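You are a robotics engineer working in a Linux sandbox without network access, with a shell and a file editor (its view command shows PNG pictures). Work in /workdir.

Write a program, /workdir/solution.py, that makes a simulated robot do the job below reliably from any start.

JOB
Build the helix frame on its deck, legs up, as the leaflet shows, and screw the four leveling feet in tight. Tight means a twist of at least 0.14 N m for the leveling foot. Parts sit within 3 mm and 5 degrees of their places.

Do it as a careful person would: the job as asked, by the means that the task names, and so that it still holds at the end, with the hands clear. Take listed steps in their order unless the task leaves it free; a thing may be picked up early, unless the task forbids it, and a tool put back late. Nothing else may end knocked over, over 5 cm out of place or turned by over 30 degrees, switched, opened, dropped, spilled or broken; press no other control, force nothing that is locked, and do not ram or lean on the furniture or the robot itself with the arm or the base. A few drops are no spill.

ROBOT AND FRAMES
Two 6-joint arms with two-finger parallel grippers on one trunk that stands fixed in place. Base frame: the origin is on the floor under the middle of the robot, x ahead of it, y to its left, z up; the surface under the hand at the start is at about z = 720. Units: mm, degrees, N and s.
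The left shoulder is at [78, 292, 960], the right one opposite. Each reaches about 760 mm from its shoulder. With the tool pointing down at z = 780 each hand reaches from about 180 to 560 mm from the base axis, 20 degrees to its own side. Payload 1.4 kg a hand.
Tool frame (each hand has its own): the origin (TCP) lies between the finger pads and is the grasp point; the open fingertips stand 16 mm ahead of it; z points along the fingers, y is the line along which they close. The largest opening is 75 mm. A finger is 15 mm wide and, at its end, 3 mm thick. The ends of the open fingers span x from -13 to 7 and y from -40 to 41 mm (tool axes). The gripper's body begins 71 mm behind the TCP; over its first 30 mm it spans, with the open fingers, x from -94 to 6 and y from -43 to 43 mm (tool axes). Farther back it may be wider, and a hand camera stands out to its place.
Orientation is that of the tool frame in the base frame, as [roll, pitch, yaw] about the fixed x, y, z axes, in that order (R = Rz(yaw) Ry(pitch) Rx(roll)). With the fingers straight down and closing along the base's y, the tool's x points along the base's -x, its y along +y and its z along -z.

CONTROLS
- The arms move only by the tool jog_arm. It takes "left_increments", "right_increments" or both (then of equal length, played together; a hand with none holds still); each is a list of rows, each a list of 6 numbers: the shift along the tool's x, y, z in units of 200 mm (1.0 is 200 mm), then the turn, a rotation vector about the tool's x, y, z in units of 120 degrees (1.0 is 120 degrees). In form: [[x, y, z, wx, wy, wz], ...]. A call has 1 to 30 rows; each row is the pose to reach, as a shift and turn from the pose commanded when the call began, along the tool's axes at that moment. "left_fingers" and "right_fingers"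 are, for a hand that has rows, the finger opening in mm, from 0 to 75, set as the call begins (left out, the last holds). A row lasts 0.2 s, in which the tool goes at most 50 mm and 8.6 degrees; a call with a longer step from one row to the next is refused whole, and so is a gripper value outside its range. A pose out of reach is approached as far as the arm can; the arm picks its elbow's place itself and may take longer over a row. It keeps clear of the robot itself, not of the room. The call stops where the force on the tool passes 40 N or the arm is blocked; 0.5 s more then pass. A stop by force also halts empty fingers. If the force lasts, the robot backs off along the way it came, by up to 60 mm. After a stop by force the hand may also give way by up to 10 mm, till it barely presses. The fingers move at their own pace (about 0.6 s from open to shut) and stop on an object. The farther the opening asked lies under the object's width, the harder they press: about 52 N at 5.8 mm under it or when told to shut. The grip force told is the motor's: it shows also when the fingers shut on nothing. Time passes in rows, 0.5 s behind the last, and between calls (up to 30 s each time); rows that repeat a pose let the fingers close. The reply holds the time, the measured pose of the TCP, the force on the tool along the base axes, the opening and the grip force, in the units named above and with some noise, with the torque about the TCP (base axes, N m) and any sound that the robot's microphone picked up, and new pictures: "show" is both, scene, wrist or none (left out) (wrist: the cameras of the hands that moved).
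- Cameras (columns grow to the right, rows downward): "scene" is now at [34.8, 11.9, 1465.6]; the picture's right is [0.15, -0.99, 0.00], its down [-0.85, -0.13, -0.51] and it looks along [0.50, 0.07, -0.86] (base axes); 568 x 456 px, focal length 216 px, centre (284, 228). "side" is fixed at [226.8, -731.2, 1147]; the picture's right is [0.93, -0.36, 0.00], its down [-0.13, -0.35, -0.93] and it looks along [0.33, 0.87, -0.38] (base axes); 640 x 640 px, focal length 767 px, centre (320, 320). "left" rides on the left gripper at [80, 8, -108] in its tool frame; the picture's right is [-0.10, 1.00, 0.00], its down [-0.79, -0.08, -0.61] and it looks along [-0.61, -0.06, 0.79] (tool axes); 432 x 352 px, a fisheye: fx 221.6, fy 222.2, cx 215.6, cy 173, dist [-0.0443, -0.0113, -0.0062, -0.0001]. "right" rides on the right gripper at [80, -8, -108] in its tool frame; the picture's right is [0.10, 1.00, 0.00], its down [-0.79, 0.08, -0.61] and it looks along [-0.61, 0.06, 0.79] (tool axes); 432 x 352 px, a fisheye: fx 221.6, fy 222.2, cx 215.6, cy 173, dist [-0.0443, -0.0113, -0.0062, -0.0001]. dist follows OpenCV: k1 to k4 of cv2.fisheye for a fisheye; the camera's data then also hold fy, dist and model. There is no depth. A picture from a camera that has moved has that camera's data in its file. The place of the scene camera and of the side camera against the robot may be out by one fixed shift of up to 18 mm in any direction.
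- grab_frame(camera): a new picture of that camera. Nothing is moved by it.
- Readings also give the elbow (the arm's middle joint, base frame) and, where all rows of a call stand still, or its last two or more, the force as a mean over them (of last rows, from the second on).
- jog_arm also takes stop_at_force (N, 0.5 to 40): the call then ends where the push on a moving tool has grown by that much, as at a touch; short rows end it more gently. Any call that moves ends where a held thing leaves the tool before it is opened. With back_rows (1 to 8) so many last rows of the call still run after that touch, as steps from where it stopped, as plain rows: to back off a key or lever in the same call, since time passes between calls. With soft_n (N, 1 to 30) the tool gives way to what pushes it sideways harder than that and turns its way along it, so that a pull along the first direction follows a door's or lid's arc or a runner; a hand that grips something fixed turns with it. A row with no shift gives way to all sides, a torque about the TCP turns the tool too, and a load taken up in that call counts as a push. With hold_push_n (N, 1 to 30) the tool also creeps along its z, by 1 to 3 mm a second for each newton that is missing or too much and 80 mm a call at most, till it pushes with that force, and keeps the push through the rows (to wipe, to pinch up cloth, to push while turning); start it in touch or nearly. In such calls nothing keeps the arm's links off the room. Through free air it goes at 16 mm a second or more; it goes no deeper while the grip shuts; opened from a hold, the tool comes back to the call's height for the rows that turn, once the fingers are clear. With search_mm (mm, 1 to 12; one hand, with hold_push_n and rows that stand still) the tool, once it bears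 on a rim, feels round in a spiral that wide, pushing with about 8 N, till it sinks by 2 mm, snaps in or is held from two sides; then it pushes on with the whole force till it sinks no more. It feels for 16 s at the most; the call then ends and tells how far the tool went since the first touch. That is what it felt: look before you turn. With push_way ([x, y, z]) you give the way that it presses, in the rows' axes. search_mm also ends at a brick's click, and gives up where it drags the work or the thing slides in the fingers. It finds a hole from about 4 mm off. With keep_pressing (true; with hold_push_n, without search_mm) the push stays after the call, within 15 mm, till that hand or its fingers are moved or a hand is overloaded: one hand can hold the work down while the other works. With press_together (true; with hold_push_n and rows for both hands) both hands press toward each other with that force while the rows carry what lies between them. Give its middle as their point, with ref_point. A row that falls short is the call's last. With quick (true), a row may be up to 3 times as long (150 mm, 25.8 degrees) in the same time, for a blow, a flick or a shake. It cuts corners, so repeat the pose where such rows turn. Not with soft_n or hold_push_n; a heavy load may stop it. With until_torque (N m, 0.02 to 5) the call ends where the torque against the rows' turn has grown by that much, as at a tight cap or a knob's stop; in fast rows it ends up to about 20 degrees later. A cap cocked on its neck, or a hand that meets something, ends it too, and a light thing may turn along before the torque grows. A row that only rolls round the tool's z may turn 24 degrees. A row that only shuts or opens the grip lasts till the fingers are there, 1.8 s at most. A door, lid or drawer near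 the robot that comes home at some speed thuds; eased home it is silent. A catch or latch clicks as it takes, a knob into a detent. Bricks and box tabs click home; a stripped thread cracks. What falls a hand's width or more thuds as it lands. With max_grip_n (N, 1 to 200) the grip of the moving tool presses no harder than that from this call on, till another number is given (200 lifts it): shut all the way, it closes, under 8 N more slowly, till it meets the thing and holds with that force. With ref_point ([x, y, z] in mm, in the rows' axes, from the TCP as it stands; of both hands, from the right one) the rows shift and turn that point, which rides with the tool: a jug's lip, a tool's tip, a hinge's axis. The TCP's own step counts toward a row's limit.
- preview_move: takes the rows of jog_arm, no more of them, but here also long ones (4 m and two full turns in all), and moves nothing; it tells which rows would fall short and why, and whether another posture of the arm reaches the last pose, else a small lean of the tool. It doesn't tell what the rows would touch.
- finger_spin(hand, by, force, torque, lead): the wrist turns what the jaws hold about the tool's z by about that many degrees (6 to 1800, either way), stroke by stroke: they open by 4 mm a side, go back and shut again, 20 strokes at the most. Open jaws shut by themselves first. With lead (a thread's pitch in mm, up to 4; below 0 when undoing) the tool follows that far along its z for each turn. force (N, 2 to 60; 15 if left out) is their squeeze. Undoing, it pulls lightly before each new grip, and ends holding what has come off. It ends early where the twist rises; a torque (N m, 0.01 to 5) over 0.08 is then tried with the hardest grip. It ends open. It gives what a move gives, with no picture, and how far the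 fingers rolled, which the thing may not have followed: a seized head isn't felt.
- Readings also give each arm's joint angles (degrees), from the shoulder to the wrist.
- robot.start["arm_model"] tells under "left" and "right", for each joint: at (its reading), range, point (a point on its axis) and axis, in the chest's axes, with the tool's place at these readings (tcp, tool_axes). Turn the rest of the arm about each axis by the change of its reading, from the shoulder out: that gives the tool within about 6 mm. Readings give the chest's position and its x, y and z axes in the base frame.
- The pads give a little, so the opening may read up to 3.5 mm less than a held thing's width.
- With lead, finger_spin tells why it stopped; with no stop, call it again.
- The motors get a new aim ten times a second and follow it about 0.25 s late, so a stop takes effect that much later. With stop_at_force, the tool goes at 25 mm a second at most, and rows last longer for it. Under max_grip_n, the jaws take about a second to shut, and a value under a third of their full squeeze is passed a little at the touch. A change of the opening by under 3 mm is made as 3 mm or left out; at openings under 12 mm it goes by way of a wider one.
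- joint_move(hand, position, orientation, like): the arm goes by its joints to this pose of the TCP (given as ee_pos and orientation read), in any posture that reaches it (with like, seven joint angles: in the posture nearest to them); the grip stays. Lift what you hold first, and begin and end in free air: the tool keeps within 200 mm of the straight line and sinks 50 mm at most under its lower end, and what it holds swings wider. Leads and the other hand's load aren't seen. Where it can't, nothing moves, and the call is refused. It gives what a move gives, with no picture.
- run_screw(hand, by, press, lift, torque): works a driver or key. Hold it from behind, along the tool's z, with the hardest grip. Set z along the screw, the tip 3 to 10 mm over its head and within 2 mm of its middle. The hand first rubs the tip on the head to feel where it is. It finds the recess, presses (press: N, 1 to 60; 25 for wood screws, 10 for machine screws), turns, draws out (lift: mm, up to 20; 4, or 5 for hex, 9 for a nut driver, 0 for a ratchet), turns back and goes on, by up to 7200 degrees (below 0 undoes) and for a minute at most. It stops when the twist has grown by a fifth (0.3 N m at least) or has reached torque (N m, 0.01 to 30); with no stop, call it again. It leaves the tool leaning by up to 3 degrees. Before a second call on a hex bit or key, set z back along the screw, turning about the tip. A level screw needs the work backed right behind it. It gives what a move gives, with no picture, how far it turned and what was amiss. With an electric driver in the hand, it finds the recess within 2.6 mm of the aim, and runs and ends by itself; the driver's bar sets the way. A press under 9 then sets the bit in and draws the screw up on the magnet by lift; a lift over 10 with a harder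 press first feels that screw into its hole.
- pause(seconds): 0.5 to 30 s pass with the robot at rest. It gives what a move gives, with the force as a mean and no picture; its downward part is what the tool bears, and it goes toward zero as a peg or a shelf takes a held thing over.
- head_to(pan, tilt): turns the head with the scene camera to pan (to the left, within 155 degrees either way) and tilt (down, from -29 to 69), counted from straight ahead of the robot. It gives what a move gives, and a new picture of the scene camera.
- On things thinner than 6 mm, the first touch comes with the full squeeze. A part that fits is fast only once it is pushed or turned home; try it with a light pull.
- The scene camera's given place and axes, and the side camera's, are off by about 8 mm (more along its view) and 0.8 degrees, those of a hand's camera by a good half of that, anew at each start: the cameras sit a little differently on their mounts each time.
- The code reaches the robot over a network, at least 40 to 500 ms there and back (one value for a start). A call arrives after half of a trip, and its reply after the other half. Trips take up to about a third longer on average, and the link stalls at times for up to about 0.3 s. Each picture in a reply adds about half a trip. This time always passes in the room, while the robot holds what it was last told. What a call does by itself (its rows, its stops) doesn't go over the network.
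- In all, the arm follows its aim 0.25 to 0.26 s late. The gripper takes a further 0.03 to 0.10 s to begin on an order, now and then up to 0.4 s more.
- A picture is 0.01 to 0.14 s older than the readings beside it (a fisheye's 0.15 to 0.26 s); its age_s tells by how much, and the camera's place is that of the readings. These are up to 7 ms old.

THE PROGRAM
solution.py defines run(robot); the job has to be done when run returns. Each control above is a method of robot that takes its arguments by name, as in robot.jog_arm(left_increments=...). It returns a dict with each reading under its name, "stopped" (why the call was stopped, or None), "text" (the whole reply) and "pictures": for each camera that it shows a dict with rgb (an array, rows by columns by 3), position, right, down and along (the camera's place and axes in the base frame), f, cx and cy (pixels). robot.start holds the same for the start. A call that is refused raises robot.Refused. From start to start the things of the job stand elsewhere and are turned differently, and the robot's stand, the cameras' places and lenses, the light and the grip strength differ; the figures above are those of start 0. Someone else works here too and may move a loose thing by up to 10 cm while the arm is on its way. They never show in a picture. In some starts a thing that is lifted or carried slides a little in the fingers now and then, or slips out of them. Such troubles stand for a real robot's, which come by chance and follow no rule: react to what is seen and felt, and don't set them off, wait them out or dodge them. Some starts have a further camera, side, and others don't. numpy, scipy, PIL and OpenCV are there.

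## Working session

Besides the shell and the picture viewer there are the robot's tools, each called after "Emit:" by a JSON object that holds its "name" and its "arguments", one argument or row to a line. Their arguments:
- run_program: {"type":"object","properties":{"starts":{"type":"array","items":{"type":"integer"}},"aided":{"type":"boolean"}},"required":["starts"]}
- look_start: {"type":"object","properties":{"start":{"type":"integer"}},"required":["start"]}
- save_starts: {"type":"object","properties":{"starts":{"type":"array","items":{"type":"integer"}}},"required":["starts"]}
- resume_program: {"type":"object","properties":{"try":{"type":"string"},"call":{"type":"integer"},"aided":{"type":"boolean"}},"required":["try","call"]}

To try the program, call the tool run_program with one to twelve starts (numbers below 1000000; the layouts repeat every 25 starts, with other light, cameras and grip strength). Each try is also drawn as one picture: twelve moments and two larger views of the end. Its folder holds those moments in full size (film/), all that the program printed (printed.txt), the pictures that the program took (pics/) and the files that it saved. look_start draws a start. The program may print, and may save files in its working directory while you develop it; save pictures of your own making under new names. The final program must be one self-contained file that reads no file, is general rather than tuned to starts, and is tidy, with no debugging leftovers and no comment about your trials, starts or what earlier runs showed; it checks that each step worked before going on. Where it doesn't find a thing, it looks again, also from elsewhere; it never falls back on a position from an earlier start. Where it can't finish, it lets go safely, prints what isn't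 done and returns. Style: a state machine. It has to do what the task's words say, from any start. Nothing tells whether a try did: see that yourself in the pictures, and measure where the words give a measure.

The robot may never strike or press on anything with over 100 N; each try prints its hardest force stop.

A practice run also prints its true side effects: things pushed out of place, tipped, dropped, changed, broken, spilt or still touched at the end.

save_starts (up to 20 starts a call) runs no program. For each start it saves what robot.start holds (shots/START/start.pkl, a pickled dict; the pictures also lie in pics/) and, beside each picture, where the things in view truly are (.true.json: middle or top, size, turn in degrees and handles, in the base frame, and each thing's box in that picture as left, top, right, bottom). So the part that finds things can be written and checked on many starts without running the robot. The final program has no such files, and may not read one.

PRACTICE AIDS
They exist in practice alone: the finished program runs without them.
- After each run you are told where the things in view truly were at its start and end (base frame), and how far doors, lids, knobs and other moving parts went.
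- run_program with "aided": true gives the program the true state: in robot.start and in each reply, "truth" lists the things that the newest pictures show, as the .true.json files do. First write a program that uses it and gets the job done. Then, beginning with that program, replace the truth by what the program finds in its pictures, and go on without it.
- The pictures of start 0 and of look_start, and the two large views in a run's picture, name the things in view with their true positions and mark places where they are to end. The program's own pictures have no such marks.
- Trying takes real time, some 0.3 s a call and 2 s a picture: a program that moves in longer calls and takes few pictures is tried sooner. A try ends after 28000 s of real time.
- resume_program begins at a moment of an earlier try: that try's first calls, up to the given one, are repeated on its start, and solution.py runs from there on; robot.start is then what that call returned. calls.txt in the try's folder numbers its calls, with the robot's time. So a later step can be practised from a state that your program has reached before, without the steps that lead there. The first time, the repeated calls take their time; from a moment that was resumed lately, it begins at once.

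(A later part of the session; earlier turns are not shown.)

Emit:
{"name": "run_program", "arguments": {
  "starts": [0,6,12,18,14,2,16,11,4,8,17,22],
  "aided": true
}}

```text
start 0: the program ran to its end; ended at 216 s after 72 calls; force stops 0; side effects: none; picture: runs/018_start0/film.png
truly, at the start (base frame, mm): frame deck middle [503.0, 50.0, 740.0], turned -87.0 degrees; long joist middle [515.0, 355.0, 751.0], turned -5.0 degrees; cross joist middle [526.0, 481.0, 755.0], turned -5.0 degrees; long joist middle [512.0, 313.0, 751.0], turned -5.0 degrees; cross joist middle [522.0, 439.0, 755.0], turned -5.0 degrees; long joist middle [508.0, 272.0, 751.0], turned -5.0 degrees; cross joist middle [519.0, 397.0, 755.0], turned -5.0 degrees; frame leg middle [367.0, -299.0, 776.0], turned -92.0 degrees; frame leg middle [437.0, -302.0, 776.0], turned -92.0 degrees; frame leg middle [507.0, -305.0, 776.0], turned -92.0 degrees; frame leg middle [577.0, -308.0, 776.0], turned -92.0 degrees; leveling foot middle [383.0, -170.0, 739.0], turned 91.0 degrees; leveling foot middle [355.0, -238.0, 739.0], turned 121.0 degrees; leveling foot middle [571.0, -160.0, 739.0], turned -150.0 degrees; leveling foot middle [518.0, -258.0, 739.0], turned -131.0 degrees; leg rack middle [474.0, -254.0, 731.0], turned -92.0 degrees
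truly, at the end (base frame, mm): frame deck middle [370.0, 52.0, 740.0], turned -86.0 degrees; long joist middle [475.0, 58.0, 745.0], turned -86.0 degrees; cross joist middle [526.0, 481.0, 755.0], turned -5.0 degrees; long joist middle [512.0, 313.0, 751.0], turned -5.0 degrees; cross joist middle [522.0, 439.0, 755.0], turned -5.0 degrees; long joist middle [508.0, 272.0, 751.0], turned -5.0 degrees; cross joist middle [519.0, 397.0, 755.0], turned -5.0 degrees; frame leg middle [367.0, -299.0, 776.0], turned -92.0 degrees; frame leg middle [437.0, -302.0, 776.0], turned -92.0 degrees; frame leg middle [507.0, -305.0, 776.0], turned -92.0 degrees; frame leg middle [577.0, -308.0, 776.0], turned -92.0 degrees; leveling foot middle [383.0, -170.0, 739.0], turned 91.0 degrees; leveling foot middle [355.0, -238.0, 739.0], turned 121.0 degrees; leveling foot middle [571.0, -160.0, 739.0], turned -150.0 degrees; leveling foot middle [518.0, -258.0, 739.0], turned -131.0 degrees; leg rack middle [474.0, -254.0, 731.0], turned -92.0 degrees
not done: 2 x long joist, 3 x cross joist, 4 x leg, 4 x foot 2

start 6: the program ran to its end; ended at 1228 s after 381 calls; force stops 0; side effects: frame long0 is still touched; picture: runs/018_start6/film.png
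truly, at the start (base frame, mm): frame deck middle [447.0, 3.0, 740.0], turned -91.0 degrees; long joist middle [433.0, 293.0, 751.0], turned 1.0 degrees; cross joist middle [431.0, 419.0, 755.0], turned 1.0 degrees; long joist middle [434.0, 251.0, 751.0], turned 1.0 degrees; cross joist middle [432.0, 377.0, 755.0], turned 1.0 degrees; long joist middle [435.0, 209.0, 751.0], turned 1.0 degrees; cross joist middle [433.0, 335.0, 755.0], turned 1.0 degrees; frame leg middle [311.0, -347.0, 776.0], turned -91.0 degrees; frame leg middle [381.0, -348.0, 776.0], turned -91.0 degrees; frame leg middle [451.0, -350.0, 776.0], turned -91.0 degrees; frame leg middle [521.0, -352.0, 776.0], turned -91.0 degrees; leveling foot middle [331.0, -297.0, 739.0], turned -134.0 degrees; leveling foot middle [324.0, -202.0, 739.0], turned 55.0 degrees; leveling foot middle [538.0, -193.0, 733.0], turned -175.0 degrees; leveling foot middle [485.0, -208.0, 739.0], turned 142.0 degrees; leg rack middle [418.0, -299.0, 731.0], turned -91.0 degrees
truly, at the end (base frame, mm): frame deck middle [361.0, 4.0, 740.0], turned -91.0 degrees; long joist middle [356.0, -398.0, 921.0], turned 178.0 degrees; cross joist middle [433.0, 420.0, 755.0], turned 1.0 degrees; long joist middle [390.0, 94.0, 756.0], turned -55.0 degrees; cross joist middle [433.0, 378.0, 755.0], turned 1.0 degrees; long joist middle [468.0, 3.0, 746.0], turned -91.0 degrees; cross joist middle [434.0, 336.0, 755.0], turned 1.0 degrees; frame leg middle [311.0, -347.0, 776.0], turned -91.0 degrees; frame leg middle [381.0, -348.0, 776.0], turned -91.0 degrees; frame leg middle [451.0, -350.0, 776.0], turned -91.0 degrees; frame leg middle [521.0, -352.0, 776.0], turned -91.0 degrees; leveling foot middle [331.0,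 -297.0, 739.0], turned -134.0 degrees; leveling foot middle [324.0, -202.0, 739.0], turned 55.0 degrees; leveling foot middle [538.0, -193.0, 733.0], turned -175.0 degrees; leveling foot middle [485.0, -208.0, 739.0], turned 142.0 degrees; joist rack middle [434.0, 315.0, 734.0], turned -89.0 degrees
not done: 2 x long joist, 3 x cross joist, 4 x leg, 4 x foot 15 4

start 12: the program ran to its end; ended at 416 s after 138 calls; force stops 0; side effects: none; picture: runs/018_start12/film.png
truly, at the start (base frame, mm): frame deck middle [490.0, 0.0, 740.0], turned -90.0 degrees; long joist middle [490.0, 320.0, 751.0], turned -10.0 degrees; cross joist middle [512.0, 445.0, 755.0], turned -10.0 degrees; long joist middle [483.0, 279.0, 751.0], turned -10.0 degrees; cross joist middle [505.0, 403.0, 755.0], turned -10.0 degrees; long joist middle [475.0, 238.0, 751.0], turned -10.0 degrees; cross joist middle [497.0, 362.0, 755.0], turned -10.0 degrees; frame leg middle [393.0, -366.0, 776.0], turned -83.0 degrees; frame leg middle [462.0, -357.0, 776.0], turned -83.0 degrees; frame leg middle [532.0, -348.0, 776.0], turned -83.0 degrees; frame leg middle [601.0, -340.0, 776.0], turned -83.0 degrees; leveling foot middle [380.0, -266.0, 743.0], turned -83.0 degrees; leveling foot middle [433.0, -293.0, 739.0], turned -149.0 degrees; leveling foot middle [552.0, -293.0, 739.0], turned -161.0 degrees; leveling foot middle [468.0, -198.0, 733.0], turned 12.0 degrees; joist rack middle [494.0, 341.0, 734.0], turned -100.0 degrees
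truly, at the end (base frame, mm): frame deck middle [358.0, 0.0, 740.0], turned -91.0 degrees; long joist middle [253.0, 2.0, 745.0], turned -91.0 degrees; cross joist middle [512.0, 445.0, 755.0], turned -10.0 degrees; long joist middle [358.0, -1.0, 745.0], turned -91.0 degrees; cross joist middle [505.0, 403.0, 755.0], turned -10.0 degrees; long joist middle [463.0, -2.0, 745.0], turned -91.0 degrees; cross joist middle [497.0, 362.0, 755.0], turned -10.0 degrees; frame leg middle [393.0, -366.0, 776.0], turned -83.0 degrees; frame leg middle [462.0, -357.0, 776.0], turned -83.0 degrees; frame leg middle [532.0, -348.0, 776.0], turned -83.0 degrees; frame leg middle [601.0, -340.0, 776.0], turned -83.0 degrees; leveling foot middle [380.0, -266.0, 743.0], turned -83.0 degrees; leveling foot middle [433.0, -293.0, 739.0], turned -149.0 degrees; leveling foot middle [552.0, -293.0, 739.0], turned -161.0 degrees; leveling foot middle [468.0, -198.0, 733.0], turned 12.0 degrees; joist rack middle [494.0, 341.0, 734.0], turned -100.0 degrees
not done: 3 x cross joist, 4 x leg, 4 x foot 3

start 18: the program ran to its end; ended at 384 s after 138 calls; force stops 0; side effects: none; picture: runs/018_start18/film.png
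truly, at the start (base frame, mm): frame deck middle [390.0, 50.0, 740.0], turned -90.0 degrees; long joist middle [371.0, 359.0, 751.0], turned -5.0 degrees; cross joist middle [382.0, 485.0, 755.0], turned -5.0 degrees; long joist middle [368.0, 318.0, 751.0], turned -5.0 degrees; cross joist middle [378.0, 443.0, 755.0], turned -5.0 degrees; long joist middle [364.0, 276.0, 751.0], turned -5.0 degrees; cross joist middle [375.0, 401.0, 755.0], turned -5.0 degrees; frame leg middle [279.0, -315.0, 776.0], turned -87.0 degrees; frame leg middle [349.0, -312.0, 776.0], turned -87.0 degrees; frame leg middle [419.0, -308.0, 776.0], turned -87.0 degrees; frame leg middle [488.0, -305.0, 776.0], turned -87.0 degrees; leveling foot middle [275.0, -245.0, 739.0], turned -72.0 degrees; leveling foot middle [408.0, -155.0, 733.0], turned 29.0 degrees; leveling foot middle [363.0, -265.0, 739.0], turned -28.0 degrees; leveling foot middle [479.0, -178.0, 739.0], turned 138.0 degrees; joist rack middle [373.0, 380.0, 734.0], turned -95.0 degrees
truly, at the end (base frame, mm): frame deck middle [354.0, 50.0, 740.0], turned -90.0 degrees; long joist middle [459.0, 50.0, 745.0], turned -90.0 degrees; cross joist middle [354.0, -85.0, 749.0], turned -180.0 degrees; long joist middle [354.0, 50.0, 745.0], turned -90.0 degrees; cross joist middle [378.0, 443.0, 755.0], turned -5.0 degrees; long joist middle [249.0, 49.0, 745.0], turned -90.0 degrees; cross joist middle [375.0, 401.0, 755.0], turned -5.0 degrees; frame leg middle [279.0, -315.0, 776.0], turned -87.0 degrees; frame leg middle [349.0, -312.0, 776.0], turned -87.0 degrees; frame leg middle [419.0, -308.0, 776.0], turned -87.0 degrees; frame leg middle [488.0, -305.0, 776.0], turned -87.0 degrees; leveling foot middle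 [275.0, -245.0, 739.0], turned -72.0 degrees; leveling foot middle [408.0, -155.0, 733.0], turned 29.0 degrees; leveling foot middle [363.0, -265.0, 739.0], turned -28.0 degrees; leveling foot middle [479.0, -178.0, 739.0], turned 138.0 degrees; joist rack middle [373.0, 380.0, 734.0], turned -95.0 degrees
not done: 2 x cross joist, 4 x leg, 4 x foot 1

start 14: the program ran to its end; ended at 1108 s after 347 calls; force stops 0; side effects: none; picture: runs/018_start14/film.png
truly, at the start (base frame, mm): frame deck middle [499.0, 12.0, 740.0], turned -92.0 degrees; long joist middle [468.0, 302.0, 751.0], turned 0.0 degrees; cross joist middle [467.0, 428.0, 755.0], turned 0.0 degrees; long joist middle [468.0, 260.0, 751.0], turned 0.0 degrees; cross joist middle [467.0, 386.0, 755.0], turned 0.0 degrees; long joist middle [468.0, 218.0, 751.0], turned 0.0 degrees; cross joist middle [467.0, 344.0, 755.0], turned 0.0 degrees; frame leg middle [341.0, -371.0, 776.0], turned -82.0 degrees; frame leg middle [411.0, -361.0, 776.0], turned -82.0 degrees; frame leg middle [480.0, -351.0, 776.0], turned -82.0 degrees; frame leg middle [549.0, -341.0, 776.0], turned -82.0 degrees; leveling foot middle [362.0, -313.0, 741.0], turned -170.0 degrees; leveling foot middle [449.0, -206.0, 739.0], turned 116.0 degrees; leveling foot middle [375.0, -223.0, 739.0], turned 36.0 degrees; leveling foot middle [498.0, -295.0, 739.0], turned 17.0 degrees; joist rack middle [468.0, 323.0, 734.0], turned -90.0 degrees
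truly, at the end (base frame, mm): frame deck middle [378.0, 17.0, 740.0], turned -91.0 degrees; long joist middle [273.0, 18.0, 745.0], turned -91.0 degrees; cross joist middle [467.0, 428.0, 755.0], turned 0.0 degrees; long joist middle [378.0, 16.0, 745.0], turned -91.0 degrees; cross joist middle [379.0, 16.0, 749.0], turned -1.0 degrees; long joist middle [483.0, 15.0, 745.0], turned -91.0 degrees; cross joist middle [376.0, -118.0, 749.0], turned -1.0 degrees; frame leg middle [341.0, -371.0, 776.0], turned -82.0 degrees; frame leg middle [411.0, -361.0, 776.0], turned -82.0 degrees; frame leg middle [480.0, -351.0, 776.0], turned -82.0 degrees; frame leg middle [549.0, -341.0, 776.0], turned -82.0 degrees; leveling foot middle [362.0, -313.0, 741.0], turned -170.0 degrees; leveling foot middle [449.0, -206.0, 739.0], turned 116.0 degrees; leveling foot middle [375.0, -223.0, 739.0], turned 36.0 degrees; leveling foot middle [498.0, -295.0, 739.0], turned 17.0 degrees; leg rack middle [438.0, -307.0, 731.0], turned -82.0 degrees
not done: 1 x cross joist, 4 x leg, 4 x foot 8

start 2: the program ran to its end; ended at 515 s after 167 calls; force stops 0; side effects: none; picture: runs/018_start2/film.png
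truly, at the start (base frame, mm): frame deck middle [375.0, -62.0, 740.0], turned -178.0 degrees; long joist middle [379.0, 237.0, 751.0], turned 3.0 degrees; cross joist middle [372.0, 362.0, 755.0], turned 3.0 degrees; long joist middle [382.0, 195.0, 751.0], turned 3.0 degrees; cross joist middle [375.0, 320.0, 755.0], turned 3.0 degrees; long joist middle [384.0, 153.0, 751.0], turned 3.0 degrees; cross joist middle [377.0, 278.0, 755.0], turned 3.0 degrees; frame leg middle [247.0, -393.0, 776.0], turned -103.0 degrees; frame leg middle [315.0, -408.0, 776.0], turned -103.0 degrees; frame leg middle [384.0, -424.0, 776.0], turned -103.0 degrees; frame leg middle [452.0, -439.0, 776.0], turned -103.0 degrees; leveling foot middle [274.0, -257.0, 739.0], turned 176.0 degrees; leveling foot middle [332.0, -358.0, 739.0], turned 28.0 degrees; leveling foot middle [465.0, -376.0, 741.0], turned -23.0 degrees; leveling foot middle [419.0, -271.0, 733.0], turned -7.0 degrees; leg rack middle [361.0, -367.0, 731.0], turned -103.0 degrees
truly, at the end (base frame, mm): frame deck middle [375.0, -62.0, 740.0], turned -178.0 degrees; long joist middle [370.0, 42.0, 745.0], turned 2.0 degrees; cross joist middle [375.0, -62.0, 749.0], turned -87.0 degrees; long joist middle [375.0, -62.0, 745.0], turned 2.0 degrees; cross joist middle [375.0, 320.0, 755.0], turned 3.0 degrees; long joist middle [380.0, -167.0, 745.0], turned 2.0 degrees; cross joist middle [510.0, -57.0, 749.0], turned -88.0 degrees; frame leg middle [247.0, -393.0, 776.0], turned -103.0 degrees; frame leg middle [315.0, -408.0, 776.0], turned -103.0 degrees; frame leg middle [384.0, -424.0, 776.0], turned -103.0 degrees; frame leg middle [452.0, -439.0, 776.0], turned -103.0 degrees; leveling foot middle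 [274.0, -257.0, 739.0], turned 176.0 degrees; leveling foot middle [332.0, -358.0, 739.0], turned 28.0 degrees; leveling foot middle [465.0, -376.0, 741.0], turned -23.0 degrees; leveling foot middle [419.0, -271.0, 733.0], turned -7.0 degrees; leg rack middle [361.0, -367.0, 731.0], turned -103.0 degrees
not done: 1 x cross joist, 4 x leg, 4 x foot 1

start 16: the program ran to its end; ended at 748 s after 243 calls; force stops 0; side effects: none; picture: runs/018_start16/film.png
truly, at the start (base frame, mm): frame deck middle [480.0, -8.0, 740.0], turned -91.0 degrees; long joist middle [460.0, 299.0, 751.0], turned -5.0 degrees; cross joist middle [470.0, 424.0, 755.0], turned -5.0 degrees; long joist middle [456.0, 257.0, 751.0], turned -5.0 degrees; cross joist middle [467.0, 383.0, 755.0], turned -5.0 degrees; long joist middle [453.0, 215.0, 751.0], turned -5.0 degrees; cross joist middle [463.0, 341.0, 755.0], turned -5.0 degrees; frame leg middle [324.0, -348.0, 776.0], turned -95.0 degrees; frame leg middle [394.0, -354.0, 776.0], turned -95.0 degrees; frame leg middle [463.0, -360.0, 776.0], turned -95.0 degrees; frame leg middle [533.0, -366.0, 776.0], turned -95.0 degrees; leveling foot middle [471.0, -297.0, 741.0], turned -175.0 degrees; leveling foot middle [415.0, -227.0, 739.0], turned 83.0 degrees; leveling foot middle [491.0, -186.0, 735.0], turned -147.0 degrees; leveling foot middle [409.0, -300.0, 739.0], turned -40.0 degrees; leg rack middle [433.0, -307.0, 731.0], turned -95.0 degrees
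truly, at the end (base frame, mm): frame deck middle [371.0, -10.0, 740.0], turned -92.0 degrees; long joist middle [266.0, -7.0, 745.0], turned -92.0 degrees; cross joist middle [376.0, 124.0, 749.0], turned -2.0 degrees; long joist middle [371.0, -11.0, 745.0], turned -92.0 degrees; cross joist middle [371.0, -11.0, 749.0], turned -2.0 degrees; long joist middle [476.0, -15.0, 745.0], turned -92.0 degrees; cross joist middle [366.0, -145.0, 749.0], turned -2.0 degrees; frame leg middle [324.0, -348.0, 776.0], turned -95.0 degrees; frame leg middle [518.0, 82.0, 758.0], turned 123.0 degrees; frame leg middle [463.0, -360.0, 776.0], turned -95.0 degrees; frame leg middle [533.0, -366.0, 776.0], turned -95.0 degrees; leveling foot middle [471.0, -297.0, 741.0], turned -175.0 degrees; leveling foot middle [415.0, -227.0, 739.0], turned 83.0 degrees; leveling foot middle [491.0, -192.0, 735.0], turned -156.0 degrees; leveling foot middle [409.0, -300.0, 739.0], turned -40.0 degrees; leg rack middle [433.0, -307.0, 731.0], turned -95.0 degrees
not done: 4 x leg, 4 x foot 7

start 11: the program ran to its end; ended at 562 s after 180 calls; force stops 0; side effects: none; picture: runs/018_start11/film.png
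truly, at the start (base frame, mm): frame deck middle [472.0, -101.0, 740.0], turned -89.0 degrees; long joist middle [470.0, 198.0, 751.0], turned -1.0 degrees; cross joist middle [473.0, 324.0, 755.0], turned -1.0 degrees; long joist middle [470.0, 156.0, 751.0], turned -1.0 degrees; cross joist middle [472.0, 282.0, 755.0], turned -1.0 degrees; long joist middle [469.0, 114.0, 751.0], turned -1.0 degrees; cross joist middle [471.0, 240.0, 755.0], turned -1.0 degrees; frame leg middle [298.0, -476.0, 776.0], turned -80.0 degrees; frame leg middle [367.0, -465.0, 776.0], turned -80.0 degrees; frame leg middle [436.0, -453.0, 776.0], turned -80.0 degrees; frame leg middle [505.0, -441.0, 776.0], turned -80.0 degrees; leveling foot middle [341.0, -397.0, 739.0], turned -88.0 degrees; leveling foot middle [402.0, -328.0, 739.0], turned 158.0 degrees; leveling foot middle [330.0, -314.0, 733.0], turned 178.0 degrees; leveling foot middle [476.0, -399.0, 739.0], turned 79.0 degrees; leg rack middle [393.0, -409.0, 731.0], turned -80.0 degrees
truly, at the end (base frame, mm): frame deck middle [363.0, -101.0, 740.0], turned -90.0 degrees; long joist middle [363.0, -101.0, 745.0], turned -90.0 degrees; cross joist middle [473.0, 324.0, 755.0], turned -1.0 degrees; long joist middle [464.0, 156.0, 751.0], turned -1.0 degrees; cross joist middle [472.0, 282.0, 755.0], turned -1.0 degrees; long joist middle [258.0, -101.0, 745.0], turned -90.0 degrees; cross joist middle [471.0, 240.0, 755.0], turned -1.0 degrees; frame leg middle [298.0, -476.0, 776.0], turned -80.0 degrees; frame leg middle [367.0, -465.0, 776.0], turned -80.0 degrees; frame leg middle [436.0, -453.0, 776.0], turned -80.0 degrees; frame leg middle [505.0, -441.0, 776.0], turned -80.0 degrees; leveling foot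 middle [341.0, -397.0, 739.0], turned -88.0 degrees; leveling foot middle [402.0, -328.0, 739.0], turned 158.0 degrees; leveling foot middle [330.0, -314.0, 733.0], turned 178.0 degrees; leveling foot middle [476.0, -399.0, 739.0], turned 79.0 degrees; leg rack middle [393.0, -409.0, 731.0], turned -80.0 degrees
not done: 1 x long joist, 3 x cross joist, 4 x leg, 4 x foot 6

start 4: the program ran to its end; ended at 774 s after 247 calls; force stops 0; side effects: frame foot2 on the floor; picture: runs/018_start4/film.png
truly, at the start (base frame, mm): frame deck middle [392.0, -58.0, 740.0], turned -100.0 degrees; long joist middle [405.0, 273.0, 751.0], turned 5.0 degrees; cross joist middle [394.0, 398.0, 755.0], turned 5.0 degrees; long joist middle [409.0, 231.0, 751.0], turned 5.0 degrees; cross joist middle [397.0, 357.0, 755.0], turned 5.0 degrees; long joist middle [413.0, 189.0, 751.0], turned 5.0 degrees; cross joist middle [401.0, 315.0, 755.0], turned 5.0 degrees; frame leg middle [269.0, -427.0, 776.0], turned -95.0 degrees; frame leg middle [339.0, -433.0, 776.0], turned -95.0 degrees; frame leg middle [409.0, -438.0, 776.0], turned -95.0 degrees; frame leg middle [479.0, -444.0, 776.0], turned -95.0 degrees; leveling foot middle [272.0, -363.0, 741.0], turned -37.0 degrees; leveling foot middle [353.0, -278.0, 733.0], turned -168.0 degrees; leveling foot middle [324.0, -391.0, 739.0], turned -123.0 degrees; leveling foot middle [462.0, -274.0, 733.0], turned 1.0 degrees; leg rack middle [378.0, -386.0, 731.0], turned -95.0 degrees
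truly, at the end (base frame, mm): frame deck middle [347.0, -57.0, 740.0], turned -101.0 degrees; long joist middle [405.0, 273.0, 751.0], turned 5.0 degrees; cross joist middle [394.0, 398.0, 755.0], turned 5.0 degrees; long joist middle [409.0, 231.0, 751.0], turned 5.0 degrees; cross joist middle [397.0, 357.0, 755.0], turned 5.0 degrees; long joist middle [413.0, 189.0, 751.0], turned 5.0 degrees; cross joist middle [401.0, 315.0, 755.0], turned 5.0 degrees; frame leg middle [417.0, -191.0, 779.0], turned -11.0 degrees; frame leg middle [239.0, -158.0, 779.0], turned -11.0 degrees; frame leg middle [459.0, 44.0, 779.0], turned -8.0 degrees; frame leg middle [283.0, 77.0, 779.0], turned 169.0 degrees; leveling foot middle [272.0, -363.0, 741.0], turned -37.0 degrees; leveling foot middle [353.0, -278.0, 733.0], turned -168.0 degrees; leveling foot middle [242.0, -574.0, 13.0], turned 144.0 degrees; leveling foot middle [446.0, 127.0, 731.0], turned 108.0 degrees; leg rack middle [378.0, -386.0, 731.0], turned -95.0 degrees
not done: 4 x foot 13

start 8: the program ran to its end; ended at 1237 s after 401 calls; force stops 0; side effects: frame foot2 on the floor; picture: runs/018_start8/film.png
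truly, at the start (base frame, mm): frame deck middle [401.0, -109.0, 740.0], turned -90.0 degrees; long joist middle [381.0, 189.0, 751.0], turned 0.0 degrees; cross joist middle [382.0, 315.0, 755.0], turned 0.0 degrees; long joist middle [381.0, 147.0, 751.0], turned 0.0 degrees; cross joist middle [382.0, 273.0, 755.0], turned 0.0 degrees; long joist middle [381.0, 105.0, 751.0], turned 0.0 degrees; cross joist middle [381.0, 231.0, 755.0], turned 0.0 degrees; frame leg middle [278.0, -443.0, 776.0], turned -99.0 degrees; frame leg middle [347.0, -454.0, 776.0], turned -99.0 degrees; frame leg middle [417.0, -464.0, 776.0], turned -99.0 degrees; frame leg middle [486.0, -475.0, 776.0], turned -99.0 degrees; leveling foot middle [293.0, -344.0, 743.0], turned -99.0 degrees; leveling foot middle [351.0, -408.0, 739.0], turned -126.0 degrees; leveling foot middle [448.0, -426.0, 739.0], turned -90.0 degrees; leveling foot middle [484.0, -315.0, 733.0], turned -105.0 degrees; joist rack middle [381.0, 210.0, 734.0], turned -90.0 degrees
truly, at the end (base frame, mm): frame deck middle [354.0, -114.0, 740.0], turned -91.0 degrees; long joist middle [381.0, 189.0, 751.0], turned 0.0 degrees; cross joist middle [382.0, 315.0, 755.0], turned 0.0 degrees; long joist middle [381.0, 147.0, 751.0], turned 0.0 degrees; cross joist middle [382.0, 273.0, 755.0], turned 0.0 degrees; long joist middle [381.0, 105.0, 751.0], turned 0.0 degrees; cross joist middle [381.0, 231.0, 755.0], turned 0.0 degrees; frame leg middle [443.0, -235.0, 779.0], turned -4.0 degrees; frame leg middle [264.0, -232.0, 779.0], turned -1.0 degrees; frame leg middle [447.0, 4.0, 779.0], turned 0.0 degrees; frame leg middle [267.0, 6.0, 779.0], turned -179.0 degrees; leveling foot middle [443.0, -235.0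, 835.0], turned 11.0 degrees; leveling foot middle [267.0, 6.0, 835.0], turned 165.0 degrees; leveling foot middle [264.0, -232.0, 835.0], turned -7.0 degrees; leg rack middle [389.0, -410.0, 731.0], turned -99.0 degrees; joist rack middle [381.0, 210.0, 734.0], turned -90.0 degrees
not done: 1 x foot 16

start 17: the program ran to its end; ended at 589 s after 188 calls; force stops 0; side effects: none; picture: runs/018_start17/film.png
truly, at the start (base frame, mm): frame deck middle [510.0, -39.0, 740.0], turned -90.0 degrees; long joist middle [497.0, 255.0, 751.0], turned 2.0 degrees; cross joist middle [493.0, 381.0, 755.0], turned 2.0 degrees; long joist middle [498.0, 213.0, 751.0], turned 2.0 degrees; cross joist middle [494.0, 339.0, 755.0], turned 2.0 degrees; long joist middle [500.0, 172.0, 751.0], turned 2.0 degrees; cross joist middle [495.0, 297.0, 755.0], turned 2.0 degrees; frame leg middle [365.0, -405.0, 776.0], turned -90.0 degrees; frame leg middle [435.0, -405.0, 776.0], turned -90.0 degrees; frame leg middle [505.0, -405.0, 776.0], turned -90.0 degrees; frame leg middle [575.0, -405.0, 776.0], turned -90.0 degrees; leveling foot middle [439.0, -236.0, 733.0], turned 153.0 degrees; leveling foot middle [456.0, -363.0, 739.0], turned -77.0 degrees; leveling foot middle [352.0, -207.0, 733.0], turned 27.0 degrees; leveling foot middle [529.0, -273.0, 739.0], turned -114.0 degrees; leg rack middle [470.0, -355.0, 731.0], turned -90.0 degrees
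truly, at the end (base frame, mm): frame deck middle [376.0, -23.0, 740.0], turned -91.0 degrees; long joist middle [497.0, 255.0, 751.0], turned 2.0 degrees; cross joist middle [493.0, 381.0, 755.0], turned 2.0 degrees; long joist middle [498.0, 213.0, 751.0], turned 2.0 degrees; cross joist middle [494.0, 339.0, 755.0], turned 2.0 degrees; long joist middle [500.0, 172.0, 751.0], turned 2.0 degrees; cross joist middle [495.0, 297.0, 755.0], turned 2.0 degrees; frame leg middle [463.0, -144.0, 779.0], turned -1.0 degrees; frame leg middle [285.0, -140.0, 779.0], turned -1.0 degrees; frame leg middle [471.0, 92.0, 779.0], turned -1.0 degrees; frame leg middle [597.0, -368.0, 738.0], turned -5.0 degrees; leveling foot middle [439.0, -236.0, 733.0], turned 153.0 degrees; leveling foot middle [456.0, -363.0, 739.0], turned -77.0 degrees; leveling foot middle [352.0, -207.0, 733.0], turned 27.0 degrees; leveling foot middle [529.0, -273.0, 739.0], turned -114.0 degrees; leg rack middle [470.0, -355.0, 731.0], turned -90.0 degrees
not done: 1 x leg, 4 x foot 5

start 22: the program ran to its end; ended at 876 s after 422 calls; force stops 0; side effects: frame leg3 on the floor; picture: runs/018_start22/film.png
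truly, at the start (base frame, mm): frame deck middle [523.0, -149.0, 740.0], turned -87.0 degrees; long joist middle [487.0, 165.0, 751.0], turned -2.0 degrees; cross joist middle [491.0, 290.0, 755.0], turned -2.0 degrees; long joist middle [486.0, 123.0, 751.0], turned -2.0 degrees; cross joist middle [490.0, 248.0, 755.0], turned -2.0 degrees; long joist middle [485.0, 81.0, 751.0], turned -2.0 degrees; cross joist middle [489.0, 207.0, 755.0], turned -2.0 degrees; frame leg middle [363.0, -525.0, 776.0], turned -91.0 degrees; frame leg middle [433.0, -526.0, 776.0], turned -91.0 degrees; frame leg middle [503.0, -527.0, 776.0], turned -91.0 degrees; frame leg middle [573.0, -527.0, 776.0], turned -91.0 degrees; leveling foot middle [377.0, -355.0, 733.0], turned 24.0 degrees; leveling foot middle [367.0, -466.0, 739.0], turned -94.0 degrees; leveling foot middle [454.0, -351.0, 733.0], turned -4.0 degrees; leveling foot middle [580.0, -463.0, 739.0], turned 70.0 degrees; leg rack middle [469.0, -476.0, 731.0], turned -91.0 degrees
truly, at the end (base frame, mm): frame deck middle [375.0, -135.0, 740.0], turned -86.0 degrees; long joist middle [487.0, 165.0, 751.0], turned -2.0 degrees; cross joist middle [491.0, 290.0, 755.0], turned -2.0 degrees; long joist middle [486.0, 123.0, 751.0], turned -2.0 degrees; cross joist middle [490.0, 248.0, 755.0], turned -2.0 degrees; long joist middle [485.0, 81.0, 751.0], turned -2.0 degrees; cross joist middle [489.0, 207.0, 755.0], turned -2.0 degrees; frame leg middle [280.0, -22.0, 779.0], turned -86.0 degrees; frame leg middle [295.0, -258.0, 779.0], turned -176.0 degrees; frame leg middle [459.0, -11.0, 779.0], turned -87.0 degrees; frame leg middle [773.0, -937.0, 12.0], turned -115.0 degrees; leveling foot middle [377.0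, -355.0, 733.0], turned 24.0 degrees; leveling foot middle [367.0, -466.0, 739.0], turned -94.0 degrees; leveling foot middle [454.0, -351.0, 733.0], turned -4.0 degrees; leveling foot middle [580.0, -463.0, 739.0], turned 70.0 degrees; leg rack middle [468.0, -476.0, 731.0], turned -91.0 degrees
not done: 1 x leg, 4 x foot 8
```

```bash
cd /workdir/runs; for s in 0 12 18 2 11 14 6; do echo "--- $s"; grep -E "PRINT|  ! |DROP|EXC" 018_start$s/log.txt | cut -c1-110 | head -24; done; grep -A14 EXC 018_start6/log.txt | head -20
```

```text
--- 0
27 DROP [480.9 57.8 846.0]
27 PRINT the long joist has slipped out of the fingers
53 PRINT the long joist has slid in the fingers
70 PRINT long joist 3 is in place
72 PRINT not done: 2 x long joist, 3 x cross joist, 4 x leg, 4 x foot
--- 12
39 PRINT long joist 1 is in place
57 PRINT long joist 2 is in place
64 DROP [245.2 11.2 832.4]
64 PRINT the long joist has slipped out of the fingers
115 PRINT the long joist didn't go home
119 PRINT the long joist has slid in the fingers
136 PRINT long joist 3 is in place
138 PRINT not done: 3 x cross joist, 4 x leg, 4 x foot
--- 18
39 PRINT long joist 1 is in place
57 PRINT long joist 2 is in place
79 PRINT long joist 3 is in place
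88   ! jog_arm None ['heard: thud']
88 DROP [353.6 -86.2 864.3]
88 PRINT the cross joist has slipped out of the fingers
136 PRINT cross joist 3 is in place
138 PRINT not done: 2 x cross joist, 4 x leg, 4 x foot
--- 2
33 PRINT long joist 1 is in place
54 PRINT long joist 2 is in place
74 PRINT long joist 3 is in place
98 PRINT cross joist 3 is in place
105 DROP [389.0 -32.1 843.3]
105 PRINT the cross joist has slipped out of the fingers
165 PRINT cross joist 2 is in place
167 PRINT not done: 1 x cross joist, 4 x leg, 4 x foot
--- 11
26 DROP [463.6 147.4 878.1]
26 PRINT the long joist has slipped out of the fingers
79 PRINT long joist 2 is in place
87 PRINT the long joist has slid in the fingers
104 PRINT long joist 1 is in place
161 PRINT no long joist can be taken
167 PRINT no long joist can be taken
173 PRINT no long joist can be taken
179 PRINT no long joist can be taken
180 PRINT not done: 1 x long joist, 3 x cross joist, 4 x leg, 4 x foot
--- 14
43 PRINT long joist 1 is in place
62 PRINT long joist 2 is in place
71 PRINT the long joist has slid in the fingers
88 PRINT long joist 3 is in place
108 PRINT cross joist 1 is in place
115 DROP [463.5 226.2 836.8]
115 PRINT the cross joist has slipped out of the fingers
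159 PRINT the cross joist has slid in the fingers
188 PRINT the cross joist didn't go home
216 PRINT the cross joist didn't go home
245 PRINT the cross joist didn't go home
274 PRINT the cross joist didn't go home
305 PRINT the cross joist didn't go home
345 PRINT cross joist 2 is in place
347 PRINT not done: 1 x cross joist, 4 x leg, 4 x foot
--- 6
43 PRINT long joist 1 is in place
50 DROP [388.3 61.5 840.6]
50 PRINT the long joist has slipped out of the fingers
121 PRINT the long joist didn't go home
125 PRINT the long joist has slid in the fingers
154 PRINT the long joist didn't go home
158 PRINT the long joist has slid in the fingers
187 PRINT the long joist didn't go home
223 PRINT the deck is not where it was
233 PRINT the long joist has slid in the fingers
262 PRINT the long joist didn't go home
266 PRINT the long joist has slid in the fingers
295 PRINT the long joist didn't go home
335 PRINT the long joist didn't go home
364 PRINT the long joist didn't go home
379 EXC Traceback (most recent call last):
379 EXC Traceback (most recent call last):
379 PRINT need at least one array to concatenate
380 EXC Traceback (most recent call last):
380 EXC Traceback (most recent call last):
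380 PRINT need at least one array to concatenate
381 PRINT not done: 2 x long joist, 3 x cross joist, 4 x leg, 4 x foot
379 EXC Traceback (most recent call last):
  File "solution.py", line 2645, in f
    try: return o(self)
                ~^^^^^^
  File "solution.py", line 2341, in lay_down
    self.look(self.eyes)
    ~~~~~~~~~^^^^^^^^^^^
  File "solution.py", line 2042, in look
    fit = self.world.measure(views, free, wide)
  File "solution.py", line 2661, in _measure
    f=_oo(self,views,free,wide);f.free=free;f.wide=wide;f.prev=_TR.get('prev');_TR['prev']=(_n(),[round(f.amount[i]) for i in free or {}]);return f
  File "solution.py", line 962, in measure
    if wide or fit.refine().support(view=0)[0] < 0.72:
               ~~~~~~~~~~^^
  File "solution.py", line 569, in refine
--
379 EXC Traceback (most recent call last):
  File "solution.py", line 2645, in f
    try: return o(self)
                ~^^^^^^
```

```bash
cd /workdir/runs; awk '$1>=26 && $1<=62 || $1=="fit_wood" && c++<10' 018_start11/log.txt | grep -v locate | cut -c1-190 | head -42; echo; awk '$1>=104 && $1<=125' 018_start11/log.txt | cut -c1-170 | head
```

```text
26 DROP [463.6 147.4 878.1]
26 PRINT the long joist has slipped out of the fingers
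26 == recover t=79 cpu=13 tries=1.5 
27 == survey t=82 cpu=13 tries=1.5 
29 look s   ok 0.92/1142 inn [0.1 -0.3 -0.1 0.0 0.0 0.0]
30 look l  W ok 0.99/875 inn [0.6 -0.6 -0.5 0.3 0.3 0.0]
31 look l  W ok 0.98/1266 inn [0.1 -0.4 -0.0 -0.1 -0.1 -0.1]
33 look r  W ok 0.91/901 inn [-0.7 -0.6 0.8 0.1 -0.1 -0.1]
33 == choose t=99 cpu=19 tries=1.5 
33 == search t=99 cpu=19 tries=1.75 
35 look l  W ok 0.99/1068 inn [-0.9 0.1 0.1 -0.0 -0.2 0.1]
36 look l  W ok 0.97/959 inn [0.9 -0.2 -0.1 0.1 -0.3 -0.2]
37 look l  W ok 0.98/638 inn [-0.5 -0.2 0.0 0.1 0.1 0.1]
39 look r  W ok 0.99/585 inn [-0.4 2.6 -0.4 0.6 -0.3 -0.0]
41 look l  W ok 0.98/959 inn [-0.5 -0.1 -0.1 0.1 -0.4 0.2]
    fit_wood 1.08 542 [-8.6 7.4 4.7 -10.4 2.9 -3.1] [1.0 -0.0 -0.0 0.0 1.0 0.0 -0.0 -0.0 1.0 452.7 160.0 775.1]
    fit_wood 0.91 451 [-10.4 0.2 3.9 -10.5 2.9 -3.1] [1.0 -0.0 0.0 -0.0 -1.0 -0.0 0.0 0.0 -1.0 452.7 160.4 735.1]
    fit_wood 0.58 204 [5.3 3.4 5.8 -9.8 1.1 -1.4] [1.0 -0.0 -0.0 -0.0 -0.1 1.0 -0.0 -1.0 -0.1 471.9 138.9 744.4]
    fit_wood 0.50 202 [-3.1 -8.8 14.2 12.6 0.8 -1.2] [1.0 -0.0 0.0 0.0 0.5 -0.9 0.0 0.9 0.5 463.3 165.4 762.9]
42 look l  W ok 0.99/1063 inn [-0.2 0.1 -0.5 -0.1 -0.1 0.0]
43 look l  W ok 0.97/781 inn [0.3 -0.4 0.4 0.1 -0.1 -0.2]
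44 look l  W ok 0.98/980 inn [-0.7 -0.2 -0.3 0.0 0.2 0.0]
    fit_wood 0.45 127 [-2.3 0.5 3.6 -1.1 0.2 -1.1] [-1.0 0.1 -0.1 -0.2 -0.6 0.8 0.0 0.8 0.7 435.6 173.0 764.4]
    fit_wood 0.41 124 [1.5 -4.7 -2.6 3.1 1.1 0.4] [-1.0 0.1 -0.1 0.1 0.7 -0.7 0.0 -0.7 -0.7 439.8 137.9 731.6]
    fit_wood 0.46 123 [-3.2 -3.0 6.1 -0.9 -0.7 -2.4] [-1.0 0.1 -0.1 -0.1 -0.6 0.8 0.0 0.8 0.6 435.1 171.8 765.7]
    fit_wood 0.41 120 [-2.9 -6.9 -1.0 5.7 0.9 -0.4] [-1.0 0.1 -0.1 0.1 0.7 -0.7 -0.0 -0.7 -0.7 435.9 136.4 733.8]
44   examine long joist False [452.7 160.0 775.1]
45 look l  W ok 0.99/1035 inn [1.6 -0.1 0.1 0.1 0.0 -0.2]
46 look l  W ok 0.97/785 inn [0.3 -0.4 -0.0 0.0 -0.1 -0.2]
47 look l  W ok 0.98/975 inn [-0.8 0.2 -0.1 -0.0 0.1 0.0]
    fit_wood 0.42 125 [2.5 -10.6 8.2 10.9 1.3 -1.2] [-1.0 0.0 -0.1 -0.1 -0.7 0.7 -0.0 0.7 0.7 439.5 165.4 765.5]
    fit_wood 0.38 117 [-1.8 -5.3 0.7 11.6 1.0 -1.7] [-1.0 0.1 -0.1 0.1 0.7 -0.7 0.0 -0.7 -0.7 438.1 136.8 737.1]
47   examine long joist False [452.7 160.4 735.1]
48 look l  W ok 0.99/1000 inn [1.0 -0.1 0.3 0.1 -0.1 -0.2]
49 look l  W ok 0.97/770 inn [0.3 -0.1 -0.2 0.0 -0.1 -0.1]
50 look l  W ok 0.99/979 inn [-0.9 -0.1 -0.1 -0.0 0.1 0.1]
50   examine long joist False [471.9 138.9 744.4]
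50 == choose t=154 cpu=35 tries=1.75 
50 == search t=154 cpu=35 tries=2.0 
51 look l  W ok 0.99/1008 inn [0.7 -0.5 0.2 0.1 0.2 -0.1]
52 look l  W ok 0.98/1008 inn [-0.0 -0.0 -0.0 -0.1 -0.1 -0.1]
53 look l  W ok 0.99/768 inn [0.7 0.7 -0.2 0.1 -0.3 -0.1]

104 look l +  ok 0.92/633 inn [0.5 0.1 -1.3 0.3 0.3 0.2] | long joist 0.98/193 d[-0.0 -0.0 -0.0 0.0 -0.0 -0.1] T est-true [-0.0 0.0 0.5] z745 tilt 0/0
104   misfit [-0.0 0.1 -0.0 -0.0 -0.2 -0.0] F 
104 == choose t=307 cpu=47 tries=1.75 
104 PRINT long joist 1 is in place
104 == choose t=307 cpu=47 tries=0 
104 == search t=307 cpu=47 tries=0.25 
106 look l  W ok 0.96/1011 inn [0.4 -0.6 0.2 -0.0 -0.1 -0.2]
107 look l  W ok 0.94/862 inn [-0.5 0.0 0.6 -0.1 -0.4 0.1]
108 look l  W ok 0.89/502 inn [0.3 -0.4 0.1 0.0 -0.1 0.2]
110 look r  W ok 0.99/318 inn [-0.5 0.5 0.4 0.1 0.1 0.1]
```

```bash
cd /workdir/runs; awk '$1>=143 && $1<=192' 018_start14/log.txt | cut -c1-215 | head -50
```

```text
144   clasp True 8.3 err [0.7 0.2 0.7 -0.1 -0.2 0.0]
145 == choose t=451 cpu=48 tries=2.25 
145 == carry_on t=451 cpu=48 tries=2.5 cross joist left seat 1 stop 1 passed True score 3.3
145 == hand_over t=451 cpu=48 tries=2.5 
145   meeting ('[0.1 -1.0 0.1 285.1 -88.3 1034.8]', np.int64(210), np.float64(9.0), '[-0.0 0.8 -0.6]')
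149 look r +  ok 0.83/574 inn [-0.9 -0.2 -0.5 -0.1 -0.2 -0.2] | cross joist 0.79/26 d[-0.0 -0.0 -0.1 0.0 0.0 0.0] T est-true [1.8 -1.2 -18.5] z1024 tilt 95/85 vs [27]
151 look r +  ok 0.84/583 inn [0.3 0.1 -0.3 0.1 -0.1 0.0] | cross joist 0.69/22 d[-0.0 -0.0 -0.0 -0.0 -0.0 0.0] T est-true [1.7 -0.9 -19.3] z1025 tilt 95/84 vs [23]
153   clasp True 8.3 err [0.3 -0.2 -0.1 -0.1 0.2 0.1]
156 == choose t=488 cpu=50 tries=2.5 
156 == carry_on t=488 cpu=50 tries=2.75 cross joist right seat 1 stop 1 passed False score 21.0
156 == bring t=488 cpu=50 tries=2.75 
158 look l  W ok 0.83/439 inn [1.3 0.0 0.5 -0.0 0.0 0.4]
159 look r + W ok 0.89/723 inn [-1.1 -0.6 -1.4 -0.2 0.1 -0.1] | cross joist 0.63/96 d[-20.1 -0.1 0.5 -0.0 0.4 -0.0] T est-true [0.3 -0.0 -0.0] z820 tilt 179/1 vs [84]
159 PRINT the cross joist has slid in the fingers
159 == choose t=496 cpu=51 tries=3.75 
159 == carry_on t=496 cpu=51 tries=4.0 cross joist right seat 1 stop 1 passed False score 21.0
159 == bring t=496 cpu=51 tries=4.0 
162 look l  W ok 0.82/437 inn [1.2 0.3 0.4 -0.0 0.1 0.4]
163 look r +  ok 0.89/669 inn [0.7 2.1 -0.6 -0.1 -0.0 0.4] | cross joist 0.63/95 d[0.3 0.0 0.2 0.0 0.0 -0.1] T est-true [0.2 -0.1 0.2] z821 tilt 179/1
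163 == seat t=508 cpu=53 tries=4.0 
165 look r +  ok 0.88/665 inn [-0.7 -1.3 -0.8 -0.1 0.1 -0.2] | cross joist 0.52/138 d[-0.1 0.0 -0.0 0.0 -0.1 -0.1] T est-true [0.6 0.2 0.3] z796 tilt 180/0
165   misfit [-1.5 -0.6 47.4 -2.2 -0.6 47.3] F [-1.1 -1.8 -0.6]
166   misfit [0.7 -2.6 37.3 2.2 -2.6 40.1] F [-0.5 -1.7 -0.2]
167   misfit [-0.2 1.0 32.7 0.0 1.0 32.3] F [-2.7 -2.0 -0.2]
168   misfit [0.2 -0.1 24.4 0.3 -0.1 24.9] F [-2.4 -2.0 0.1]
169   misfit [0.4 -1.2 19.2 1.5 -1.2 19.8] F [-1.8 -1.6 3.0]
170   misfit [-0.1 -4.0 17.3 1.1 -4.0 20.3] F [-2.8 -1.4 1.2]
172 look r +  ok 0.87/608 inn [-0.2 0.7 -1.0 -0.1 0.0 -0.1] | cross joist 0.78/178 d[0.2 0.2 1.1 -0.1 0.9 -0.1] T est-true [-0.3 -0.6 0.3] z773 tilt 179/1
173   misfit [0.8 0.2 18.6 1.5 0.2 19.9] F [-1.3 -2.0 0.9]
175   misfit [0.8 -0.9 18.5 1.2 -0.9 20.1] F [-1.2 -1.5 0.3]
176   misfit [0.8 -1.7 18.3 1.1 -1.7 19.9] F [-2.8 -3.9 0.5]
178 look r +  ok 0.87/602 inn [-0.4 -0.2 -0.7 -0.2 -0.0 0.0] | cross joist 0.78/177 d[0.2 0.0 0.9 -0.1 0.7 -0.1] T est-true [-0.4 -0.2 0.3] z773 tilt 179/1
179   misfit [-0.3 1.2 19.7 -0.3 1.2 20.0] F [-1.6 -2.0 0.5]
181   misfit [-0.6 -0.9 18.9 0.6 -0.9 20.1] F [-0.6 0.7 0.8]
182   misfit [0.9 -4.1 17.4 1.0 -4.1 20.4] F [-1.0 -1.6 1.7]
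184 look r +  ok 0.87/607 inn [0.2 0.7 -0.7 -0.1 0.0 0.1] | cross joist 0.77/178 d[0.1 0.1 0.9 -0.0 0.9 -0.1] T est-true [-0.2 -0.2 -0.4] z777 tilt 179/1
185   misfit [0.2 1.5 18.7 1.2 1.5 20.0] F [-0.7 -1.2 1.9]
187 look r +  ok 0.83/565 inn [-0.5 -1.2 0.6 0.0 0.0 -0.2] | cross joist 0.73/163 d[0.3 0.1 0.4 -0.1 0.3 -0.1] T est-true [-0.2 -0.2 0.3] z769 tilt 179/1
187   misfit [0.2 0.2 20.3 0.1 0.2 20.3] F [-0.7 -1.2 1.9]
188 PRINT the cross joist didn't go home
188 == choose t=592 cpu=55 tries=5.0 
188 == carry_on t=592 cpu=55 tries=5.25 cross joist right seat 1 stop 1 passed False score 9.0
188 == bring t=592 cpu=55 tries=5.25 
191 look l  W ok 0.81/433 inn [1.5 -0.4 0.5 0.1 0.0 0.3]
192 look r +  ok 0.88/651 inn [0.0 0.4 -0.9 -0.0 0.0 -0.1] | cross joist 0.60/93 d[0.2 -0.1 -0.0 -0.0 0.0 0.1] T est-true [0.2 -0.6 0.5] z816 tilt 180/0 vs [30]
192 == seat t=602 cpu=59 tries=5.25 
```

```bash
cd /workdir/runs; for s in 0 12 18 2 14 6; do echo "--- $s"; grep -E "fit_wood|moved|examine|== take|meeting" 018_start$s/log.txt | awk '/fit_wood/{printf "%s/%s ",$2,$3;f=1;next} f{print substr($0,1,190)}' | head -7; done
```

```text
--- 0
0.74/600 0.65/497 0.69/530 0.65/501 0.79/461 0.69/388 0.59/291 0.55/329 45   moved long joist [-1.2 11.6 -70.3 -2.3 -0.3 178.2] T est-true [-0.1 11.2 0.3] z752 tilt 0/1
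45   examine long joist True [479.9 64.8 775.8]
45 == take t=142 cpu=28 tries=2.0 long joist left seat 2 stop 2 passed False score 15.5 grasp 157 w9.0 [-0.2 0.0 -1.0 20.0 0.0 -10.0] axis [-0.0 -0.0 1.0]
--- 12
0.89/540 0.72/436 0.65/393 0.71/436 0.82/379 0.70/315 0.50/176 0.56/199 83   moved long joist [63.8 21.2 -26.7 8.6 -0.4 -165.0] T est-true [1.7 -9.2 1.3] z781 tilt 7/7
83   examine long joist True [306.8 41.0 804.9]
83 == take t=246 cpu=32 tries=2.0 long joist left seat 2 stop 2 passed False score 16.3 grasp 144 w9.0 [-0.0 0.0 -1.0 -20.0 0.0 -10.0] axis [-0.1 0.0 1.0]
--- 18
0.97/672 0.70/484 0.97/673 0.83/583 0.72/281 0.97/391 0.45/92 0.39/64 103   moved cross joist [1.0 -31.3 -86.4 -2.8 111.6 -139.1] T est-true [0.3 0.3 0.7] z773 tilt 77/78
103   examine cross joist True [354.7 -118.7 778.1]
103 == take t=288 cpu=38 tries=2.0 cross joist left seat 2 stop 2 passed True score -1.2 grasp 351 w40.0 [-0.3 1.0 -0.0 -25.0 -14.5 -20.0] axis [0.0 -1.0 0.2]
108   meeting ('[-0.2 -0.6 -0.8 331.3 74.1 867.4]', np.int64(193), np.float64(9.0), '[-0.1 0.8 -0.6]')
--- 2
0.39/109 0.40/113 0.33/105 0.30/91 0.61/375 0.56/334 0.80/523 0.77/484 0.26/70 0.28/78 0.33/97 0.24/62 132   examine cross joist False [463.7 84.2 764.5]
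0.76/326 0.70/302 0.93/407 0.82/348 135   moved cross joist [78.3 109.1 -76.2 -121.4 -57.0 -120.0] T est-true [0.9 -0.5 0.4] z769 tilt 97/97
135   examine cross joist True [418.9 85.2 763.1]
135 == take t=418 cpu=47 tries=2.25 cross joist left seat 1 stop 1 passed True score 0.2 grasp 380 w40.0 [-0.0 -1.0 -0.0 25.0 14.5 -20.0] axis [0.9 0.4 -0.1]
139   meeting ('[0.4 -0.5 -0.8 331.1 75.8 857.5]', np.int64(61), np.float64(9.0), '[-0.3 0.8 -0.6]')
--- 14
0.31/140 0.27/126 0.32/133 0.38/160 1.03/522 0.91/459 0.29/128 0.30/135 0.80/213 0.79/218 0.45/142 0.48/148 140   moved cross joist [-10.9 98.8 -88.9 -0.3 -179.9 -1.4] T est-true [-22.7 0.9 -0.1] z768 tilt 0/179
140   examine cross joist True [474.4 324.3 788.5]
140 == take t=430 cpu=48 tries=2.25 cross joist left seat 1 stop 1 passed True score 0.3 grasp 326 w9.0 [-0.0 0.0 1.0 -25.0 -0.0 -30.0] axis [0.0 0.0 -1.0]
145   meeting ('[0.1 -1.0 0.1 285.1 -88.3 1034.8]', np.int64(210), np.float64(9.0), '[-0.0 0.8 -0.6]')
0.93/362 1.03/415 1.03/414 0.93/362 314   moved cross joist [-0.5 -0.4 -40.9 178.7 -1.2 0.7] T est-true [-2.6 -2.6 3.2] z740 tilt 180/178
314   examine cross joist True [400.3 -500.0 764.1]
314 == take t=1004 cpu=78 tries=10.75 cross joist right seat 1 stop 1 passed True score 0.3 grasp 323 w9.0 [0.0 0.0 1.0 -25.0 -0.0 -30.0] axis [0.0 -0.0 -1.0]
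--- 6
0.65/480 0.69/499 0.65/483 0.78/602 0.67/270 0.63/264 0.55/226 0.58/236 68   examine long joist False [345.7 92.6 752.9]
0.54/218 0.41/144 0.54/219 0.50/193 71   examine long joist False [372.4 124.2 751.5]
1.01/792 0.75/566 0.75/565 1.01/791 0.57/230 0.72/289 0.71/284 0.55/224 85   examine long joist False [351.0 85.5 754.4]
0.70/281 0.71/290 0.72/284 0.56/228 88   examine long joist False [351.0 85.5 754.4]
88 == take t=272 cpu=47 tries=2.25 long joist left seat 1 stop 1 passed False score 16.3 grasp 138 w9.0 [0.0 0.0 -1.0 -20.0 0.0 -10.0] axis [0.0 0.0 1.0]
187   meeting ('[0.2 -0.3 -0.9 339.9 28.3 822.7]', np.int64(295), np.float64(9.0), '[0.0 0.6 -0.8]')
295   meeting ('[-0.2 0.4 -0.9 316.2 24.6 857.3]', np.int64(59), np.float64(9.0), '[0.0 -0.1 -1.0]')
```

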